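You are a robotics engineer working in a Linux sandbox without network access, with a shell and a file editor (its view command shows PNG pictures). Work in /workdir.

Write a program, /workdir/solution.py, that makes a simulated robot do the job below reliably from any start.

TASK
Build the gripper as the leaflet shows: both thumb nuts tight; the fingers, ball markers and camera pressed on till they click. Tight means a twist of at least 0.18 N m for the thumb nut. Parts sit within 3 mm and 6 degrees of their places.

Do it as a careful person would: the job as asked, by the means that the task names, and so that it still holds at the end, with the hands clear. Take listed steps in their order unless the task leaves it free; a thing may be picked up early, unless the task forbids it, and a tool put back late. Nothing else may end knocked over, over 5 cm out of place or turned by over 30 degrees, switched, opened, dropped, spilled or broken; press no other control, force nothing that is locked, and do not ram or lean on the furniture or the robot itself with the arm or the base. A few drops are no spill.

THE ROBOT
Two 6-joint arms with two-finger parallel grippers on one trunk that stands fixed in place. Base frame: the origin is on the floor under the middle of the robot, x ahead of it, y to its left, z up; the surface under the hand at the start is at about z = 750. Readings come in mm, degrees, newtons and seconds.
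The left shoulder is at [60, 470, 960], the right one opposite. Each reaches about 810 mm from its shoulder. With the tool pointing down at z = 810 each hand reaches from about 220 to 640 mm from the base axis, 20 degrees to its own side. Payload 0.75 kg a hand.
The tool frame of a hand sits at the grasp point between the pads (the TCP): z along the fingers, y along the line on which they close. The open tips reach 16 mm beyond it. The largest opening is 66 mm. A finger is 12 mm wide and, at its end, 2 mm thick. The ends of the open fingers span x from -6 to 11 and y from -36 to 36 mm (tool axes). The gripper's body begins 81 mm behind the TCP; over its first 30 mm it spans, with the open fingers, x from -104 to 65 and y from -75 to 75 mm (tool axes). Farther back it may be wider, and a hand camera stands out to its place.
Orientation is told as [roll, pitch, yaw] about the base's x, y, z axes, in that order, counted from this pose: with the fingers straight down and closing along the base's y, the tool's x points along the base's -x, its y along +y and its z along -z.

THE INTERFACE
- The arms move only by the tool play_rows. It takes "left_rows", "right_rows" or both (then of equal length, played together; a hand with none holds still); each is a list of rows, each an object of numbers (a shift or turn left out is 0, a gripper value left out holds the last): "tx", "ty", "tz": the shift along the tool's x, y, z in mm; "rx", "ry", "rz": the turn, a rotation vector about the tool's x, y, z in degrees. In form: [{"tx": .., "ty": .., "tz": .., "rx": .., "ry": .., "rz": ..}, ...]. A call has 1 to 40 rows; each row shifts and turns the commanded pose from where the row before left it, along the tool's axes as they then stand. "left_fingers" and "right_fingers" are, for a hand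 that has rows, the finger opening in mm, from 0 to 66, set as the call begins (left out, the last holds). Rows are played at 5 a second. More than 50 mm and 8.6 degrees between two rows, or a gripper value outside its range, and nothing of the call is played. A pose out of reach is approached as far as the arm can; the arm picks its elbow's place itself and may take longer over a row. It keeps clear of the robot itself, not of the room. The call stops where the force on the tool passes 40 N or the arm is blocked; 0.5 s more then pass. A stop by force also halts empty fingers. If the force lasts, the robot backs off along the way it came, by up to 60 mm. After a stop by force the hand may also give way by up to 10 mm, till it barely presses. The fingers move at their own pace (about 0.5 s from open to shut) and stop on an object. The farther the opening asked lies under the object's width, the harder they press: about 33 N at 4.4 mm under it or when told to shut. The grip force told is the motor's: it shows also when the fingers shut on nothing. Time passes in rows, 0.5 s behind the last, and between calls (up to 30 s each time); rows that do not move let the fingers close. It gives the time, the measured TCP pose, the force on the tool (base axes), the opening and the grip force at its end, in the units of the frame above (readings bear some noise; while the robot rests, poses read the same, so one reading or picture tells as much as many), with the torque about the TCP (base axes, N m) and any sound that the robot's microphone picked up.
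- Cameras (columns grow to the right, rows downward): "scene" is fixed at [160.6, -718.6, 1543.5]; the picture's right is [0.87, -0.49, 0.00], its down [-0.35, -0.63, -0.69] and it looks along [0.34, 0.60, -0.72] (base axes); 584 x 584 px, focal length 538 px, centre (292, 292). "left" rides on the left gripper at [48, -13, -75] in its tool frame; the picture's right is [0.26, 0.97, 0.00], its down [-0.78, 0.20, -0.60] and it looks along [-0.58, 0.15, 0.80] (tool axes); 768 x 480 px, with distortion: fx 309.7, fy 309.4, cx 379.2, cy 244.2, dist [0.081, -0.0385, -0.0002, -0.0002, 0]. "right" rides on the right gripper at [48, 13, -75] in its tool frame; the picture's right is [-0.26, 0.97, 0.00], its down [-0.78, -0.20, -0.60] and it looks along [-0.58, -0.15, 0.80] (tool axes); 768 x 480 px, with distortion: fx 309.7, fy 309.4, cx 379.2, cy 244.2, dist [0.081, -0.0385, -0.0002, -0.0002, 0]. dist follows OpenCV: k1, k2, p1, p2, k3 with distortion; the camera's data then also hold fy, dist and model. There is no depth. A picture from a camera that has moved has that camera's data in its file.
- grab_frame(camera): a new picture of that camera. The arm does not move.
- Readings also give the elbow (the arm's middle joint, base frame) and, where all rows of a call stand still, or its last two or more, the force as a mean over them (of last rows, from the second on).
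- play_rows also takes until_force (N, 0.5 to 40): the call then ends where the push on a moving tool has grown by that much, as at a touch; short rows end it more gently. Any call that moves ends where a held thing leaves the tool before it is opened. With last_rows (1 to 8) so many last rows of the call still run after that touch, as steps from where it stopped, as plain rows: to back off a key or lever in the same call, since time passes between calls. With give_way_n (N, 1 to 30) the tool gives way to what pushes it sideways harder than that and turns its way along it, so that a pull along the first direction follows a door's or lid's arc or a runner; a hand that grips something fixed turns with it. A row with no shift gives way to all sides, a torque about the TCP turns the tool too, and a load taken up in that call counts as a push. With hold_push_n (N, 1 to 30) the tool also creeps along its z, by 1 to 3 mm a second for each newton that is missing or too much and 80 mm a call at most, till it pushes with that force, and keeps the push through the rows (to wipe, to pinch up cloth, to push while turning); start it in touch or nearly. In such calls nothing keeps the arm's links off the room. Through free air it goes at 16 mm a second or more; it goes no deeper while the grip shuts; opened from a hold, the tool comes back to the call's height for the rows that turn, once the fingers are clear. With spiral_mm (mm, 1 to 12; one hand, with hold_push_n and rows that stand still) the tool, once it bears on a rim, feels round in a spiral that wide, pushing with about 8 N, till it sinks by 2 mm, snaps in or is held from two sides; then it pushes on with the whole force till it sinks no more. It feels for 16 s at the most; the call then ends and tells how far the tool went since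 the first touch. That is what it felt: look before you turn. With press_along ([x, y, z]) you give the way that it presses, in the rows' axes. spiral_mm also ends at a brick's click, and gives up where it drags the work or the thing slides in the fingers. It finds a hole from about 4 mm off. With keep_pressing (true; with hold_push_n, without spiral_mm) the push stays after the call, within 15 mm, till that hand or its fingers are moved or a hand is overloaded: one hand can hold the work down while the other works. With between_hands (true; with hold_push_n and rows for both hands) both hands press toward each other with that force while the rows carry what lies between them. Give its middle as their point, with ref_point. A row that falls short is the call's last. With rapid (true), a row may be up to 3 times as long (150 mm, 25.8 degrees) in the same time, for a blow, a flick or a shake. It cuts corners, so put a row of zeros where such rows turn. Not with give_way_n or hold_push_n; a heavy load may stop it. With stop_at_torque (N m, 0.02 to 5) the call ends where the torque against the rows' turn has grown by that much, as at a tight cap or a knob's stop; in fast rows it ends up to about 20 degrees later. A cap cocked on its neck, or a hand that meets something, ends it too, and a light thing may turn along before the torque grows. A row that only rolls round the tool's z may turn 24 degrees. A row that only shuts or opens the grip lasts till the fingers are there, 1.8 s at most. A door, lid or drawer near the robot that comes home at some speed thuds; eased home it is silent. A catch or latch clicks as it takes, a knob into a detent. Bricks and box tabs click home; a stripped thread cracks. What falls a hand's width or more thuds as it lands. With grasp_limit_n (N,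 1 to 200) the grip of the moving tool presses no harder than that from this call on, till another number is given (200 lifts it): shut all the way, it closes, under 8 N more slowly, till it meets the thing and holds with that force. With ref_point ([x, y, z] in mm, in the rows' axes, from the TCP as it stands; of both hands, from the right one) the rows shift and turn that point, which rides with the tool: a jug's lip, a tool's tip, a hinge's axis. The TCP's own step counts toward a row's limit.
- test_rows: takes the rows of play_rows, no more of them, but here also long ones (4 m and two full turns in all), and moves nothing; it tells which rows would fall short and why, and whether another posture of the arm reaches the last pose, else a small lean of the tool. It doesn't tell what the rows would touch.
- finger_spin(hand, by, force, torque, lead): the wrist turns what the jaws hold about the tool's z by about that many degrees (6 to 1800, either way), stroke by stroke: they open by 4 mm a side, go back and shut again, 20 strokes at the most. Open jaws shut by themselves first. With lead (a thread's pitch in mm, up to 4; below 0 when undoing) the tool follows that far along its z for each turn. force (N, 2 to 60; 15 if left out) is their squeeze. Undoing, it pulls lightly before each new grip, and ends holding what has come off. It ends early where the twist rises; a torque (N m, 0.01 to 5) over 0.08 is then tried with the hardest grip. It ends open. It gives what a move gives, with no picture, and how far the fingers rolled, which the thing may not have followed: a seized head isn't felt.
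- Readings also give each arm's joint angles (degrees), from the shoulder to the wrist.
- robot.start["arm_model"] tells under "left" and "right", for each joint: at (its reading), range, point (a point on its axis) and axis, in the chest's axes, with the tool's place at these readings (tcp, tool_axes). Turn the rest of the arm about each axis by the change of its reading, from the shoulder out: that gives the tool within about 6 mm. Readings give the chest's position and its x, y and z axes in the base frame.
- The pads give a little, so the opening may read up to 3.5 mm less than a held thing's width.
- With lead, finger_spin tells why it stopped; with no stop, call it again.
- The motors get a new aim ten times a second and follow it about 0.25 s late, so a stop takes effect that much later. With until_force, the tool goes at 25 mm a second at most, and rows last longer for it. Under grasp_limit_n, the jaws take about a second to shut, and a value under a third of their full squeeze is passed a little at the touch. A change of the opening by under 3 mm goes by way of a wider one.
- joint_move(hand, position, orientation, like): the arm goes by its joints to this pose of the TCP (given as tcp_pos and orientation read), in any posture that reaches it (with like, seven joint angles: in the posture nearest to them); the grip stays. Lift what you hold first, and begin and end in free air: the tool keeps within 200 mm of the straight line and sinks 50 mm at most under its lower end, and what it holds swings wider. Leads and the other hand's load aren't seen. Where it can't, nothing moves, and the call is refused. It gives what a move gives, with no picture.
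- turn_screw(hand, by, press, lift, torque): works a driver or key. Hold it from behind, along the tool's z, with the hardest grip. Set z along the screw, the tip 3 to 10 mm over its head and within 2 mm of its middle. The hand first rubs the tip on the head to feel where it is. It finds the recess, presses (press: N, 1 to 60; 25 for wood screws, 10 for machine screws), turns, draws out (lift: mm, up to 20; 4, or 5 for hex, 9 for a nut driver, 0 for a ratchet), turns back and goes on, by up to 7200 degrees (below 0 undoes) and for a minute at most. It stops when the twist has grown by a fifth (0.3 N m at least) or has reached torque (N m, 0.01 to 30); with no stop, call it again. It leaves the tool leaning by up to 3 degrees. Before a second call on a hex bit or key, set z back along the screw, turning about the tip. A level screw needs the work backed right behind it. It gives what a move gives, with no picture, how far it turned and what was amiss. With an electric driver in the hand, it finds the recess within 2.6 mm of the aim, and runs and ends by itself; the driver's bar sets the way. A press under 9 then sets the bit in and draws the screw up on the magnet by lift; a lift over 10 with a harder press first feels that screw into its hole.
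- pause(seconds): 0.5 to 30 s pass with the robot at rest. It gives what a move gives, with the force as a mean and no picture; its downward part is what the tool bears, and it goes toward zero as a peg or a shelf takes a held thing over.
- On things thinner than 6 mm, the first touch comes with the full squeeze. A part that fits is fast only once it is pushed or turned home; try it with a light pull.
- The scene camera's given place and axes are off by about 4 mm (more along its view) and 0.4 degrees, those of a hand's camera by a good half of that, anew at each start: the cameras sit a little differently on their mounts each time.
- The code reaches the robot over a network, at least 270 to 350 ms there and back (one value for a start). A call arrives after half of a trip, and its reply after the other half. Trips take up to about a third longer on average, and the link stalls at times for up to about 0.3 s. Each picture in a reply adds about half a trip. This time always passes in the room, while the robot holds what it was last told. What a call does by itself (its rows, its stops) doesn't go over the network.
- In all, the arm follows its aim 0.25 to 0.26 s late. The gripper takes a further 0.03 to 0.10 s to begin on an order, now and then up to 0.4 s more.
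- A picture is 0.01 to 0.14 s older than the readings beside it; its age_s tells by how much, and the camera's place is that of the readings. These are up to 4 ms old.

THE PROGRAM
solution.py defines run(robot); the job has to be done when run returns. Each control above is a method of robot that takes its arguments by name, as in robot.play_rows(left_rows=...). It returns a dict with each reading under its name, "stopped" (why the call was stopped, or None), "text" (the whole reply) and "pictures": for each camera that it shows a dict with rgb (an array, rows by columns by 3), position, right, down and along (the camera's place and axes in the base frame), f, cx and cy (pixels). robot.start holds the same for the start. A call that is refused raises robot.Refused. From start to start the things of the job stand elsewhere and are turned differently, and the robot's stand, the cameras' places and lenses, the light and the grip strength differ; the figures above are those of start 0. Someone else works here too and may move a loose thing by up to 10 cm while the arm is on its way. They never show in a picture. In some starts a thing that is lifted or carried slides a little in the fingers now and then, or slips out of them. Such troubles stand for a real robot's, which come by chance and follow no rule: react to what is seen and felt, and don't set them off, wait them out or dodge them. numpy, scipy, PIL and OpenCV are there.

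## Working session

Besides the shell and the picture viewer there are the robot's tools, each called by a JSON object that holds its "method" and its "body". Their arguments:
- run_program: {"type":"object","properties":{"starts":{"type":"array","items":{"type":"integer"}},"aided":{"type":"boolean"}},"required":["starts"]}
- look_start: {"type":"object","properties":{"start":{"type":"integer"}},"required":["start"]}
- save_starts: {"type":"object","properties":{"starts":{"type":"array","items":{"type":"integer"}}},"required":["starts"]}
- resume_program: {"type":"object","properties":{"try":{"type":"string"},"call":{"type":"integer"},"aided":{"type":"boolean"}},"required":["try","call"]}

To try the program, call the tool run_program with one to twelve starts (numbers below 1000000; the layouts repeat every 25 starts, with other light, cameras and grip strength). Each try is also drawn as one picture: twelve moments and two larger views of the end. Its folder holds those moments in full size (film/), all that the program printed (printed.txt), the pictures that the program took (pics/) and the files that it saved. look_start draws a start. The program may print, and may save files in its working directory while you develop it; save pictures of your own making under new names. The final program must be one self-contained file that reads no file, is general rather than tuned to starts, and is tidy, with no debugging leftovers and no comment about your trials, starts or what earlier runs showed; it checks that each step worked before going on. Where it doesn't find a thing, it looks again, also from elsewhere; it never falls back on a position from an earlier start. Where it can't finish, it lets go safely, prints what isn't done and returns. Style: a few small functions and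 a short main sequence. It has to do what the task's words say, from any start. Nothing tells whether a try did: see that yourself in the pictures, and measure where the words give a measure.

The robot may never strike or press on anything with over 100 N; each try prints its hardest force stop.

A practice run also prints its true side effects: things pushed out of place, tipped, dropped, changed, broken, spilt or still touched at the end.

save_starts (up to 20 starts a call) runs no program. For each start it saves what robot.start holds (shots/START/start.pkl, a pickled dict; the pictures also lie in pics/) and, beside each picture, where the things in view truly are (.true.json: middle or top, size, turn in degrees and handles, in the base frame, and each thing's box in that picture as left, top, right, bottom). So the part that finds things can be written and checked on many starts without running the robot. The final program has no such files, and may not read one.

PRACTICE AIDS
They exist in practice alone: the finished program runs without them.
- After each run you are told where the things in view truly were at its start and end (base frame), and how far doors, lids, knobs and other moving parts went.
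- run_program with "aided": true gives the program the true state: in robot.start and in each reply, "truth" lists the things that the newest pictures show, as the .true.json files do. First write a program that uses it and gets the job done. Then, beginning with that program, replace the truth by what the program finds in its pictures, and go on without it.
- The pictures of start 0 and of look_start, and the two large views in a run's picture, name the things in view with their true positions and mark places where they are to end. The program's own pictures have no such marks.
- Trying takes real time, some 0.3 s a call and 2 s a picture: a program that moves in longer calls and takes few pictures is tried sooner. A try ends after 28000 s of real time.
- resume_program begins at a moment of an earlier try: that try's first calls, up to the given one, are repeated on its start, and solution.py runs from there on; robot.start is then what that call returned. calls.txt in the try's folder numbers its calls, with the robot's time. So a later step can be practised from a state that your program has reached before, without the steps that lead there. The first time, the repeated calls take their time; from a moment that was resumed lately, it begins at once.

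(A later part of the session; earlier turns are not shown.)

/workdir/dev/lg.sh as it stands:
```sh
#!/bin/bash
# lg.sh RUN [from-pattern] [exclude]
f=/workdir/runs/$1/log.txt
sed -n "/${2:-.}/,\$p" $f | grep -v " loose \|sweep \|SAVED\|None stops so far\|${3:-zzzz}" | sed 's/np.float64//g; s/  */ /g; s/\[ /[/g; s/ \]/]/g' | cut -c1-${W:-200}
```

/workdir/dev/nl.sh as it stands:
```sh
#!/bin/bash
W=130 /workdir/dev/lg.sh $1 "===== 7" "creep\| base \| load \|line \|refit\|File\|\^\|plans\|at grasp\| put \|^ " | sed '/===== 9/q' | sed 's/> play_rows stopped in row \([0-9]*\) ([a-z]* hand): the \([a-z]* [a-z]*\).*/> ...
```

```bash
cd /workdir; cat dev/b2.py; cat src/d_see.py | sed -n 1,150p
```

```text
exec(open('/workdir/dev/env.py').read())
import random,copy
def joined(members):
    whole, edges, spots, solids = copy.copy(members[0][0]), [], [], []
    for shape, pose in members:
        rotation = pose[:3, :3].T
        edges.append(np.c_[apply(pose, shape.edges[:, :3]), (shape.edges[:, 3:12].reshape(-1, 3) @ rotation).reshape(-1, 9), shape.edges[:, 12:]])
        spots.append(np.c_[apply(pose, shape.spots[:, :3]), shape.spots[:, 3:6] @ rotation, shape.spots[:, 6]])
        ways = shape.solids[..., :3] @ rotation
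        solids.append(np.dstack([ways, shape.solids[..., 3] + ways @ pose[:3, 3], shape.solids[..., 4]]))
    whole.edges, whole.spots, whole.solids = map(np.concatenate, (edges, spots, solids))
    whole.edges = whole.edges[~np.all([whole.hides(whole.edges[:, :3], np.array([x, y, 300])) for x in (-120, 120) for y in (-120, 120)], 0)]
    return whole
random.seed(2);fs=glob.glob('runs/024_*/k/*_sweep.pkl');random.shuffle(fs);n=0
for f in fs:
    d=pickle.load(open(f,'rb'));T=d['truth'] or [];B=[t for t in T if t['name']=='gripper base']
    if not B or int(f.split('/')[-1][:4])<200:continue
    P=true_pose(B[0]);c=apply(inv(d['pose']),P[:3,3])
    if c[2]<200 or abs(c[0]/c[2])>.6 or not -.55<c[1]/c[2]<.2:continue
    S=[pickle.load(open(g,'rb')) for g in glob.glob(f[:f.index('/k/')]+'/state_*.pkl')];S=max([s for s in S if s['calls']<=int(f.split('/')[-1][:4])],key=lambda s:s['calls'])
    built={STEPS[i]:p for i,p in S['built']};sh,d=kept(f);r=[]
    top=max((s for s in built if s.kind.long),key=STEPS.index,default=None)
    if top is None:continue
    M=[(BASE.shape,np.eye(4))]+[(s.kind.shape,p) for s,p in built.items()];mid=P[:3,3]+(30,-25,0)
    for kind,place in((top.kind,built[top]),(Kind('base',joined(M),'black',1,[],wobble=(1,.5)),np.eye(4))):
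        t0=time.time();D=detect(sh,kind,spots_near(mid,170,80,TABLE+place[2,3]-kind.wobble[0]*(kind.name!='base')),count=2)[:2]
        r.append([(round(t.score,2),round(norm((t.pose@inv(place)-P)[:2,3])),round(wrap(heading(t.pose[:3,0])-B[0]['yaw'],180))) for t in D]+[round(time.time()-t0)])
    print(f[9:-15],len(built),round(c[2]),*r,flush=True);n+=1
    if n==16:break
# ---------------------------------------------------------------- seeing

# For each paint: the mix of the (logarithmic) colour channels that is higher on it than around it.
PAINT_MIX = np.array([[0, 0, 0], [-0.6, -0.6, -0.6], [0, 0, 0], [0.6, 0.6, -1.2], [1.3, -0.3, -1], [1.6, -0.8, -0.8],
                      [-1.3, 0, 1.3], [-1.4, 2.4, -1]], np.float32)


class Shot:
    """A hand camera's picture without its distortion, and the camera's pose."""

    def __init__(self, picture, pose, white=None):
        self.pose, self.cues = pose, {}
        self.focal = np.array([picture["f"], picture.get("fy", picture["f"])])
        self.centre = np.array([picture["cx"], picture["cy"]], float)
        matrix = np.array([[self.focal[0], 0, self.centre[0]], [0, self.focal[1], self.centre[1]], [0, 0, 1]])
        size = picture["rgb"].shape[1::-1]
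        maps = cv2.initUndistortRectifyMap(matrix, np.array(picture.get("dist", [0] * 5), float), None, matrix, size, cv2.CV_32FC1)
        self.rgb = cv2.remap(picture["rgb"].astype(np.float32), *maps, cv2.INTER_CUBIC, borderMode=cv2.BORDER_REPLICATE).clip(0, 255)
        self.smooth = cv2.GaussianBlur(self.rgb, (0, 0), 0.6)
        self.free = (maps[0] > 3) & (maps[0] < size[0] - 4) & (maps[1] > 3) & (maps[1] < size[1] - 4)
        self.free[:3] = self.free[-3:] = self.free[:, :3] = self.free[:, -3:] = False
        grey = self.smooth.mean(2)
        self.grain = max(0.5, 1.5 * float(np.median(np.abs(np.diff(grey[::4], axis=1)))))
        self.white = np.median(self.smooth[grey >= np.percentile(grey, 65)], axis=0) if white is None else white

    def pixels(self, points):
        """Pixels of points given in the camera's axes."""
        return points[..., :2] / np.maximum(points[..., 2:], 1.0) * self.focal + self.centre

    def sees(self, pixels):
        column = pixels[..., 0].round().clip(0, self.free.shape[1] - 1).astype(int)
        row = pixels[..., 1].round().clip(0, self.free.shape[0] - 1).astype(int)
        return self.free[row, column]

    def cover(self, points, margin):
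        """Mark the outline of these points (camera's axes) as hidden."""
        mask = np.zeros(self.free.shape, np.uint8)
        hull = cv2.convexHull(self.pixels(points[points[:, 2] > 4]).round().astype(np.int32))
        cv2.fillConvexPoly(mask, hull, 1)
        cv2.polylines(mask, [hull], True, 1, 2 * margin)
        self.free &= mask == 0


def outline(shot, shape, pose, others=(), every=1, whole=False):
    """The edge points of a shape that the shot should show: points, pixels, outward normals, paints, weights."""
    local = inv(shot.pose) @ pose
    eye = inv(local)[:3, 3]
    edges = shape.edges[::every]
    point, tangent, face_a, face_b = edges[:, :3], edges[:, 3:6], edges[:, 6:9], edges[:, 9:12]
    radius, paint, weight, kind = edges[:, 12:].T
    ray = point - eye
    ray /= np.linalg.norm(ray, axis=1, keepdims=True)
    across = np.cross(tangent, ray)
    length = np.linalg.norm(across, axis=1)
    across /= length[:, None] + 1e-9
    facing_a, facing_b = -(face_a * ray).sum(1), -(face_b * ray).sum(1)
    outward = np.where((kind == RIM)[:, None], face_b, face_a + face_b)
    across[(across * outward).sum(1) < 0] *= -1
    crease = (np.minimum(facing_a, facing_b) > 0.06) & (kind == CORNER)
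    point = point + radius[:, None] * np.where(crease[:, None], outward / np.sqrt(2), across)
    shown = np.where(kind == RIM, facing_a > 0.1, (np.maximum(facing_a, facing_b) > 0) | (kind == ROUND)) & (length > 0.15)
    seen = apply(local, point)
    pixels = shot.pixels(seen)
    keep = np.flatnonzero(shown & (seen[:, 2] > 15) & (whole | shot.sees(pixels)))
    if len(keep):
        keep = keep[~shape.hides(point[keep], eye)]
    for other, other_pose in others:
        if len(keep):
            to_other = inv(other_pose) @ pose
            keep = keep[~other.hides(apply(to_other, point[keep]), apply(to_other, eye))]
    normal = (across[keep] @ local[:3, :3].T)[:, :2]
    normal /= np.linalg.norm(normal, axis=1, keepdims=True) + 1e-9
    weight = weight * length * np.where(crease, 0.35, 1.0)
    paint = np.where(crease | (kind == RIM) & (facing_b > 0), 0, paint).astype(int)
    return point[keep], pixels[keep], normal, paint[keep], weight[keep]


def edge_peaks(shot, pixels, normal, paint, span):
    """Along each normal: the offsets of the picture's edges, and how well each suits the paint (0 to 1)."""
    steps = np.arange(-span - 3, span + 4, dtype=np.float32)
    profile = 0
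    for aside in (-1.0, 0.0, 1.0):
        grid = (pixels + aside * normal[:, ::-1] * (1, -1))[:, None] + steps[:, None] * normal[:, None]
        profile = profile + cv2.remap(shot.smooth, grid.astype(np.float32), None, cv2.INTER_CUBIC, borderMode=cv2.BORDER_REPLICATE) / 3
    slope = np.sqrt(((profile[:, 2:] - profile[:, :-2]) ** 2).mean(2)) / 2
    before, here, after = slope[:, 1:-3], slope[:, 2:-2], slope[:, 3:-1]
    offset = steps[3:-3] + 0.5 * (after - before) / np.maximum(2 * here - before - after, 1e-6)
    rise = np.maximum(here - 0.8 * np.minimum(slope[:, :-4], slope[:, 4:]), 0)
    fit = ((here >= before) & (here > after)) * rise ** 2 / (rise ** 2 + (1.2 * shot.grain + 0.012 * profile[:, 3:-3].mean(2)) ** 2)
    mix = PAINT_MIX[paint]
    tone = np.einsum("nsk,nk->ns", np.log(profile.clip(0) + 12), mix)
    suits = ((tone[:, 1:-5] - tone[:, 5:-1]) / 0.3).clip(0.03, 1)
    return offset.clip(-span - 1, span + 1), fit * np.where(mix.any(1)[:, None], suits, 1) * (1 + here / 60) / 1.3


def pixel_rates(shot, pose, points, normal):
    """How far edge points move along their normals for each mm and degree that the pose moves (own axes)."""
    local = inv(shot.pose) @ pose
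    seen = apply(local, points)
    pull = normal * shot.focal / seen[:, 2:]
    pull = np.c_[pull, -(pull * seen[:, :2]).sum(1) / seen[:, 2]] @ local[:3, :3]
    return np.c_[pull, np.radians(np.cross(points, pull))]


def belief(pose, *spreads, axes=None):
    """A prior: the pose, and its stiffness from six spreads (mm, degrees) along its own or the given axes."""
    rotation = np.eye(3) if axes is None else pose[:3, :3].T @ axes[:3, :3]
    both = np.kron(np.eye(2), rotation)
    return pose, both @ np.diag(1 / np.square(spreads)) @ both.T


def refine(shot, members, pose, prior, others=(), spans=(7, 4, 2)):
    """Fit a rigid group of (shape, pose in the group) to the shot's edges. Gives pose, match (0 to 1) and stiffness."""
    match, stiffness = 0.0, prior[1]
    for span in spans:
        parts = []
        for shape, place in members:
            hiding = [(s, pose @ p) for s, p in members if p is not place] + list(others)
            points, *rest = outline(shot, shape, pose @ place, hiding)
            parts.append((apply(place, points), *rest))
        points, pixels, normal, paint, weight = map(np.concatenate, zip(*parts))
        if len(points) < 8:
            return pose, 0.0, prior[1]
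        offset, fit = edge_peaks(shot, pixels, normal, paint, span)
        rates = pixel_rates(shot, pose, points, normal)
        off_prior, step = twist(inv(prior[0]) @ pose), np.zeros(6)
        for width in np.geomspace(0.6 * span, max(0.8, 0.25 * span), 5):
            near = fit * np.exp(-0.5 * ((offset - (rates @ step)[:, None]) / width) ** 2)
            total = near.sum(1)
            trust = weight * total / (total + 0.15) / (1.5 + 0.5 * width ** 2)
            stiffness = rates.T @ (rates * trust[:, None]) + prior[1]
            step = np.linalg.solve(stiffness, rates.T @ (trust * (near * offset).sum(1) / (total + 1e-9)) - prior[1] @ off_prior)
        pose = pose @ untwist(step)
        hit = (fit * np.exp(-0.5 * (offset - (rates @ step)[:, None]) ** 2)).max(1).clip(0, 1)
        match = float(hit @ weight / (weight.sum() + 3))
    return pose, match, stiffness


def best_fit(shot, members, prior, others=(), tries=1, spans=(7, 4, 2), starts=()):
    """The best of several fits that begin at the prior's pose, at the given ones and at random ones around it."""
    steps = np.random.default_rng(0).multivariate_normal(np.zeros(6), np.linalg.inv(prior[1]), tries - 1)
    fits = [refine(shot, members, pose, prior, others, spans) for pose in [prior[0], *starts, *(prior[0] @ untwist(step) for step in steps)]]
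    return max(fits, key=lambda fit: fit[1] - 0.002 * surprise(fit[0], prior))


def surprise(pose, prior):
    off = twist(inv(prior[0]) @ pose)
    return off @ prior[1] @ off
```

```bash
cd /workdir; for r in 024_start3 024_start8 024_start10; do echo "## $r"; bash dev/nl.sh $r | cut -c1-900 | head -14; done
```

```text
## 024_start3
1488 ===== 7 thumb nut wall 1737; 
1586 at [0.32 0.87 6.8 0.15 -0.34 0.37]; 1590 True 235 [-1.41 0.09 26.54] 23.8 [-0.11, 0.26, 0.15]; 1602 True 520 [-0.13 0.69 27.19] 24.4 [-0.09, 0.18, 0.14]; 1613 True 804 [-0.09 0.67 26.25] 23.8 [-0.06, 0.27, 0.07]; 1624 True 1088 [-0.18 1.08 25.43] 24.4 [0.11, 0.14, 0.1]; 1635 True 1372 [-0.39 0.47 24.6] 23.8 [0.1, 0.14, 0.05]; 1647 True 1656 [0.42 1.37 23.88] 24.4 [-0.06, 0.16, 0.12]; 1663 True 1941 [-0.7 0.63 23.09] 23.8 [-0.05, 0.13, 0.14]; 1678 >26 torque grew; 1678 False 2133 [-1.01 1.63 22.76] 24.5 [-0.03, -0.05, -0.07]; 1688 tighten [0. 0.01 0.03 0.03 0.09 0.03 0.08 0.08 0.05] 0.14; 1703 >21 held thing; 1703 False 2272 [7.08 4.09 24.43] 0.0 [-0.08, 0.07, -0.14]; 1714 tighten [0. -0.01 0.04 0.01 0.01 -0.02 0.07 0.03 0.05] 0.14; 1724 TR it does not get tight; 
1778 >4 torque grew; 1778 False 21 [0.85 6.27 25.36] 22.9 [-0.16, 0.11, 0.01]; 1788 tighten [0. 0.01 0.04 0.09 0.12 0.2 0.06 0.45 0.61] 0.15; 1794 seat thumb nut 0.8 [-0.38 0.05 0.5 -0.34 0.23 -0.02] TRUE [0.8 0.4 0.5] yaw 0 tilt 0; 
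1794 ===== 8 thumb nut wall 2224; 
1903 Traceback (most recent call last):; TimeoutError: cap; ; 1916 END rss 291 cpu 149 wall 2354; 
## 024_start8
1150 ===== 7 thumb nut wall 1436; 
1196 at [-0.23 -0.69 6.96 0.56 0.17 -0.04]; 1201 True 236 [1.49 0.57 32.78] 24.0 [-0.01, -0.16, 0.21]; 1209 >1 held thing; 1209 False 236 [2.18 1.73 36.99] 0.0 [0.05, -0.07, 0.02]; 1220 tighten [0. -0.13 -0.12 -0.02 -0.11 -0.05 -0.05 -0.13 -0.04] 0.21; 1229 TR it does not get tight; 
1275 True 54 [-0.35 0.94 26.73] 24.7 [0.01, -0.08, 0.12]; 1288 True 338 [-1.73 0.74 26.77] 24.0 [0.0, -0.03, 0.08]; 1298 True 622 [-1.09 1.2 25.94] 24.7 [-0.1, -0.11, 0.11]; 1310 True 906 [-1.86 0.53 24.78] 24.0 [0.1, -0.17, 0.07]; 1321 True 1190 [-2.04 0.45 24.48] 24.5 [-0.02, -0.13, 0.2]; 1333 True 1475 [-1.97 0.7 23.58] 24.1 [0.19, -0.15, 0.1]; 1352 True 1759 [-3.37 0.14 23.12] 24.5 [0.15, -0.22, 0.11]; 1370 True 2043 [1.1 7.57 22.31] 11.4 [0.19, 0.06, 0.19]; 1382 TR it does not get tight; 
1901 Traceback (most recent call last):; TimeoutError: cap; ; 1906 > play_rows None right hand out of reach, approached as far as the arm can: row 10 (row 10: joint 5 at its end (1 is at t; 1906 travel stopped clock: 1906.0; left_tcp_pos: [247.6, 558.4, 1085.4]; left_orientation: [-1.0, -1.1, 0.9]; left_force: [2.9, 1.2, 3.9]; left_ft_torque: [0.02, 0.1, -0.02]; left_finger_gap: 63.6; left_finger_force: 0.1; left_joint angles: [-26.6, -28.9, 0.0, 112.5, 1.3, 95.9, -25.6]; left_elbow: [-23.1, 428.9, 1251.0]; right_ [80.72 -57.91 -175.86 1.95 -4.57 -37.95]; 1906 jump refused; 1910 END rss 302 cpu 144 wall 2390; 
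## 024_start10
790 ===== 7 thumb nut wall 962; 
826 at [0.22 0.22 7.5 0.48 -0.16 0.11]; 830 True 237 [-4.37 -4.27 27.58] 21.8 [-0.13, 0.49, 0.09]; 842 True 521 [0.19 -4.23 26.86] 23.8 [-0.16, -0.08, 0.21]; 854 True 804 [0.34 -4.38 26.89] 23.8 [-0.08, 0.11, 0.13]; 866 True 1088 [1.05 -4.26 26.11] 24.4 [-0.06, 0.21, 0.12]; 877 True 1372 [1.67 -3.98 25.64] 23.8 [0.06, -0.03, 0.18]; 889 True 1656 [1.44 -4.17 24.84] 24.4 [-0.13, 0.26, 0.11]; 904 True 1940 [0.62 -4.75 23.83] 23.8 [-0.06, 0.25, 0.09]; 921 >32 torque grew; 921 False 2165 [1.24 -3.58 23.36] 24.4 [0.09, -0.09, -0.12]; 931 tighten [0. 0.01 -0.04 -0.01 -0.03 0. -0.01 0.02 -0.02] 0.09; 943 >11 torque grew; 943 False 2234 [2.43 -1.12 25.71] 23.8 [-0.11, -0.05, -0.24]; 953 tighten [0. 0.13 0.12 0.13 0.13 0.16 0.19 0.16 0.2] 0.09; 960 >4 held thing; 960 False 2250 [-4.1 6.21 27.6] 0.0 [0.1, -0.06, -0.11]; 970 tighten [0. 0.01 0.03 0.04 0.03 0.03 0.05 0.02 0.07] 0.09; 979 TR it does n
1010 TR it lies otherwise than it seemed; 
1060 >10 force on; 1060 at [0.26 4.95 20.67 2.4 0.3 0.73]; 1066 bear 2.5 2.5 [-0.77 3.12 21.07 0.36 0.3 -0.56] [-5.1, -11.1, 12.6] False; 1066 at [-0.36 2.34 20.55 1.43 0.39 -0.48]; 1072 bear 2.5 4 [-0.02 1.91 20.51 0.16 -0.14 -0.49] [-5.4, -11.7, 15.1] False; 1072 at [0.03 1.67 20.11 0.46 -0.24 -0.59]; 1097 >9 force on; 1097 at [-3. 8.37 15.94 0.07 1.17 -1.1]; 1103 bear 2.5 2.5 [-2.59 6.59 15.82 0.57 0.44 -0.84] [-3.8, -6.8, 12.1] False; 1103 at [-2.34 6.46 15.58 0.64 0.49 -0.85]; 1109 bear 2.5 4 [-2.47 6.5 15.48 0.64 0.5 -0.75] [-6.1, -8.6, 17.9] False; 1109 at [-2.39 6.51 15.72 0.81 0.34 -0.67]; 1134 >4 force on; 1134 at [0.18 6.2 15.1 -0.06 0.14 -0.19]; 1141 bear 2.5 2.5 [-0.66 6.39 14.79 0.5 0.49 -0.62] [-3.4, -19.7, 17.2] False; 1141 at [0.23 6.4 15.24 0.67 0.51 -0.64]; 1147 bear 2.5 4 [0.23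 6.51 14.59 0.25 0.21 -0.92] [-4.8, -22.0, 20.3] False; 1147 at [0.38 6.26 15.07 0.52 0.2 -0
1234 travel stopped clock: 1233.6; left_tcp_pos: [236.3, 558.3, 1082.3]; left_orientation: [1.9, 0.1, -1.8]; left_force: [-0.5, 0.1, -0.4]; left_ft_torque: [0.02, 0.02, -0.01]; left_finger_gap: 63.5; left_finger_force: 0.1; left_joint angles: [-24.9, -31.0, 0.0, 114.5, -1.8, 95.8, -26.9]; left_elbow: [-34.0, 426.0, 1248.0]; rig [7.75 -20.51 12.23 2.56 -0.87 -1.12]; 1244 >6 force on; 1300 >4 force on; 1300 at [-0.69 0.42 17.42 0.73 0.01 0.06]; 1306 bear 2.5 2.5 [-1.54 0.28 17.51 0.23 0.61 -0.2] [-5.9, -15.5, 17.5] False; 1306 at [-1.1 -0.04 17.45 0.28 0.55 -0.12]; 1312 bear 2.5 4 [-1.18 -0.06 17.53 0.17 0.76 -0.05] [-7.1, -17.8, 20.8] False; 1312 at [-1.2 -0.19 17.33 -0.07 0.7 -0.1]; 1321 >8 force on; 1336 at [0.37 3.99 15.85 0.93 0.5 0.08]; 1342 bear 2.5 2.5 [0.35 2.7 15.48 0. 0.31 -0.3] [-1.7, -9.9, 13.2] False; 1342 at [-0.09 2.96 15.71 0.43 0.28 -0.33]; 1348 bear 2.5 4 [-0.04 1.44 16.
1532 >8 force on; 1532 at [-1.84 0.08 15.67 -0.1 0.51 0.14]; 1538 bear 2.5 2.5 [-0.71 -1.49 15.74 0.34 0.18 0.06] [-4.2, -9.0, 9.1] False; 1538 at [-0.39 -2.19 15.64 0.87 0.34 0.55]; 1544 bear 2.5 4 [-0.77 -2.76 15.53 -0.19 -0.14 0.4] [-5.8, -11.4, 15.2] False; 1544 at [-0.75 -2.54 15.58 0.17 -0.18 -0.11]; 1570 >5 force on; 1570 at [0.27 -0.38 15.34 0.32 0.02 -0.23]; 1576 bear 2.5 2.5 [-0.63 3.58 13.91 0.2 0.25 -0.27] [-13.8, -15.3, 13.9] False; 1576 at [-0.31 2.55 14.61 0.34 0.36 -0.32]; 1582 bear 2.5 4 [-10.45 15.69 8.96 0.76 1.77 -1.28] [-4.9, -6.2, 4.0] False; 1582 at [-9.85 9.27 15.3 -32.34 3.16 0.35]; 1642 base? 0.15 [262.69 -62. 750.91 0.05 0.11 85.3]; 1656 base? 0.13 [265.12 -4.58 750.67 0.5 0.7 -97.85]; 1669 base? 0.11 [247.11 81.59 750.35 -0.57 0.55 -178.46]; 1669 base? 0.06 [501.05 235.07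 750.85 -0.19 0.32 -174.12]; 1682 base? 0.05 [122.42 167.76 750.96 -0.01 0.11 -29.7]; 1701
```

```bash
cd /workdir; grep -l finger_spin runs/*/calls.txt | head -20; grep -h "finger_spin" runs/*/log.txt 2>/dev/null | cut -c1-420 | head -40; ls *.md notes* 2>/dev/null
```

```text
runs/021_start7/calls.txt
187|577    > finger_spin None fingers rolled: 217.0 / strokes: 5
189|648    > finger_spin None fingers rolled: 17.0 / strokes: 3
    r=arm.robot.finger_spin(hand=arm.side,by=by,force=20,torque=0.25,lead=1);arm.note(r)
```

```bash
cd /workdir; grep -n -B6 -A14 "finger_spin" runs/021_start7/log.txt | cut -c1-330 | head -90; grep -n finger_spin runs/021_start7/calls.txt | cut -c1-300; ls runs | tail -50 | tr '\n' ' '
```

```text
21-184|491   base left 0.76 [ 0.13 -0.13  0.12  0.1   0.08 -0.01] 0.4
22-184|491   line 0.83 [-0.66  0.44  0.56 -0.18  0.    0.19]
23-186|494   load thumb nut [0.8] [-0.02 -0.05 -0.02  0.04  0.39  0.01] gap 23.7
24-186|494   base left 0.8 [-0.09 -0.13 -0.29  0.01 -0.12  0.12] 0.6
25-186|494 on [-0.79  0.28  6.87  0.28 -0.17 -0.04]
26-186|494 on [([274.0, -28.0, 789.0], -86.0, 0), ([269.0, 47.0, 833.0], 150.0, 0), ([549.0, -58.0, 757.0], -174.0, 0)]
27:187|577    > finger_spin None fingers rolled: 217.0 / strokes: 5
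28-187|577 spin 360 [-4.1   1.76 22.78] [  65.23   31.68   86.96   -2.03   61.66 -166.72] 65.9 ['stopped', 'text', 'clock', 'chest position', 'chest axes', 'fingers rolled', 'strokes', 'truth', 'pictures'] [0.04, -0.06, 0.04] [0.8, 1.1, 2.3]
29-187|577 orce: [0.26, 1.12, 2.72] / left_ft_torque: [0.04, -0.06, 0.04] / left_finger_gap: 65.9 / left_finger_force: 0.0 / left_joint angles: [64.4, 31.3, 0.0, 87.0, 0.7, 59.9, -164.4] / left_elbow: [149.1, 284.1, 1184.9] / right_tcp_pos: [241.1, -552.6, 1080.8] / right_orientation: [1.9, -0.5, -0.4] / right_force: [0.1, 0.4, 
30-188|577 spun [([273.0, -28.0, 789.0], -86.0, 0), ([268.0, 47.0, 832.0], -63.0, 0), ([549.0, -58.0, 757.0], -174.0, 0)]
31:189|648    > finger_spin None fingers rolled: 17.0 / strokes: 3
32-189|648 spin 1800 [-3.44  2.22 21.24] [  65.42   31.76   87.17   -2.43   61.47 -144.13] 65.6 ['stopped', 'text', 'clock', 'chest position', 'chest axes', 'fingers rolled', 'strokes', 'truth', 'pictures'] [0.13, -0.03, 0.09] [1.0, -0.8, 0.8]
33-189|648 rce: [0.62, -0.84, 1.52] / left_ft_torque: [0.13, -0.03, 0.09] / left_finger_gap: 65.6 / left_finger_force: 0.0 / left_joint angles: [64.7, 31.3, 0.0, 87.2, 0.3, 59.7, -141.7] / left_elbow: [149.2, 282.9, 1185.1] / right_tcp_pos: [241.1, -552.6, 1080.8] / right_orientation: [1.9, -0.5, -0.4] / right_force: [-0.1, 0.5,
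34-190|648 spun [([273.0, -29.0, 789.0], -86.0, 0), ([267.0, 46.0, 832.0], -86.0, 0), ([549.0, -58.0, 757.0], -174.0, 0)]
35-191|730 Traceback (most recent call last):
36-  File "solution.py", line 2023, in steps
37-    s=STEPS[k];log('=====',k,s.kind.name);persist(b,s.kind.name,lambda _:build(b,s.kind));save(b,f'after{k}')
38-                                          ~~~~~~~^^^^^^^^^^^^^^^^^^^^^^^^^^^^^^^^^^^^^^^^
39-  File "solution.py", line 1932, in persist
40-    if action(attempt):
41-       ~~~~~~^^^^^^^^^
42-  File "solution.py", line 2023, in <lambda>
43-    s=STEPS[k];log('=====',k,s.kind.name);persist(b,s.kind.name,lambda _:build(b,s.kind));save(b,f'after{k}')
44-                                                                         ~~~~~^^^^^^^^^^
45-  File "solution.py", line 1916, in build
46-    insert(bench, arm, step, place)
47-    ~~~~~~^^^^^^^^^^^^^^^^^^^^^^^^^
48-  File "solution.py", line 2038, in insert
49:    r=arm.robot.finger_spin(hand=arm.side,by=by,force=20,torque=0.25,lead=1);arm.note(r)
50-  File "solution.py", line 1981, in g
51-    if CLOCK[0]>CAP[0]:CAP[0]=1e9;raise TimeoutError('cap')
52-                                  ^^^^^^^^^^^^^^^^^^^^^^^^^
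53-TimeoutError: cap
54-
55-192|736    > play_rows stopped in row 23 (left hand): the held thing left the tool; the commanded pose is now the measured one stopped in row 23 (left hand): the held thing left the tool; the commanded pose is now the measured one
56-192|736 travel stopped clock: 735.8
57-left_tcp_pos: [203.4, 89.4, 907.8]
58-left_orientation: [0.4, 0.9, -83.2]
59-left_force: [-3.4, 8.1, 0.5]
60-left_ft_torque: [0.06, 0.12, 0.12]
61-left_finger_gap: 0.0
62-left_finger_force: 21.0
63-left_joint angles: [69.6, 15.4, 0.0, 99.4, -0.7, 65.9, -13.4]
187:187 577.1 s finger_spin
189:189 648.2 s finger_spin
191:191 730.4 s finger_spin
012_start0 012_start21 012_start7 013_start0 014_start0 014_start12 014_start7 015_start12 016_start0 016_start1 016_start17 016_start2 016_start34 016_start7 017_start0 017_start1 017_start12 017_start15 017_start17 017_start19 017_start2 017_start21 017_start34 017_start38 017_start49 017_start7 018_start0 018_start1 018_start17 018_start2 018_start7 019_start0 019_start1 019_start2 020_start7 021_start7 022_start7 023_start21 024_start10 024_start13 024_start14 024_start16 024_start18 024_start21 024_start3 024_start4 024_start5 024_start6 024_start8 024_start9 
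```

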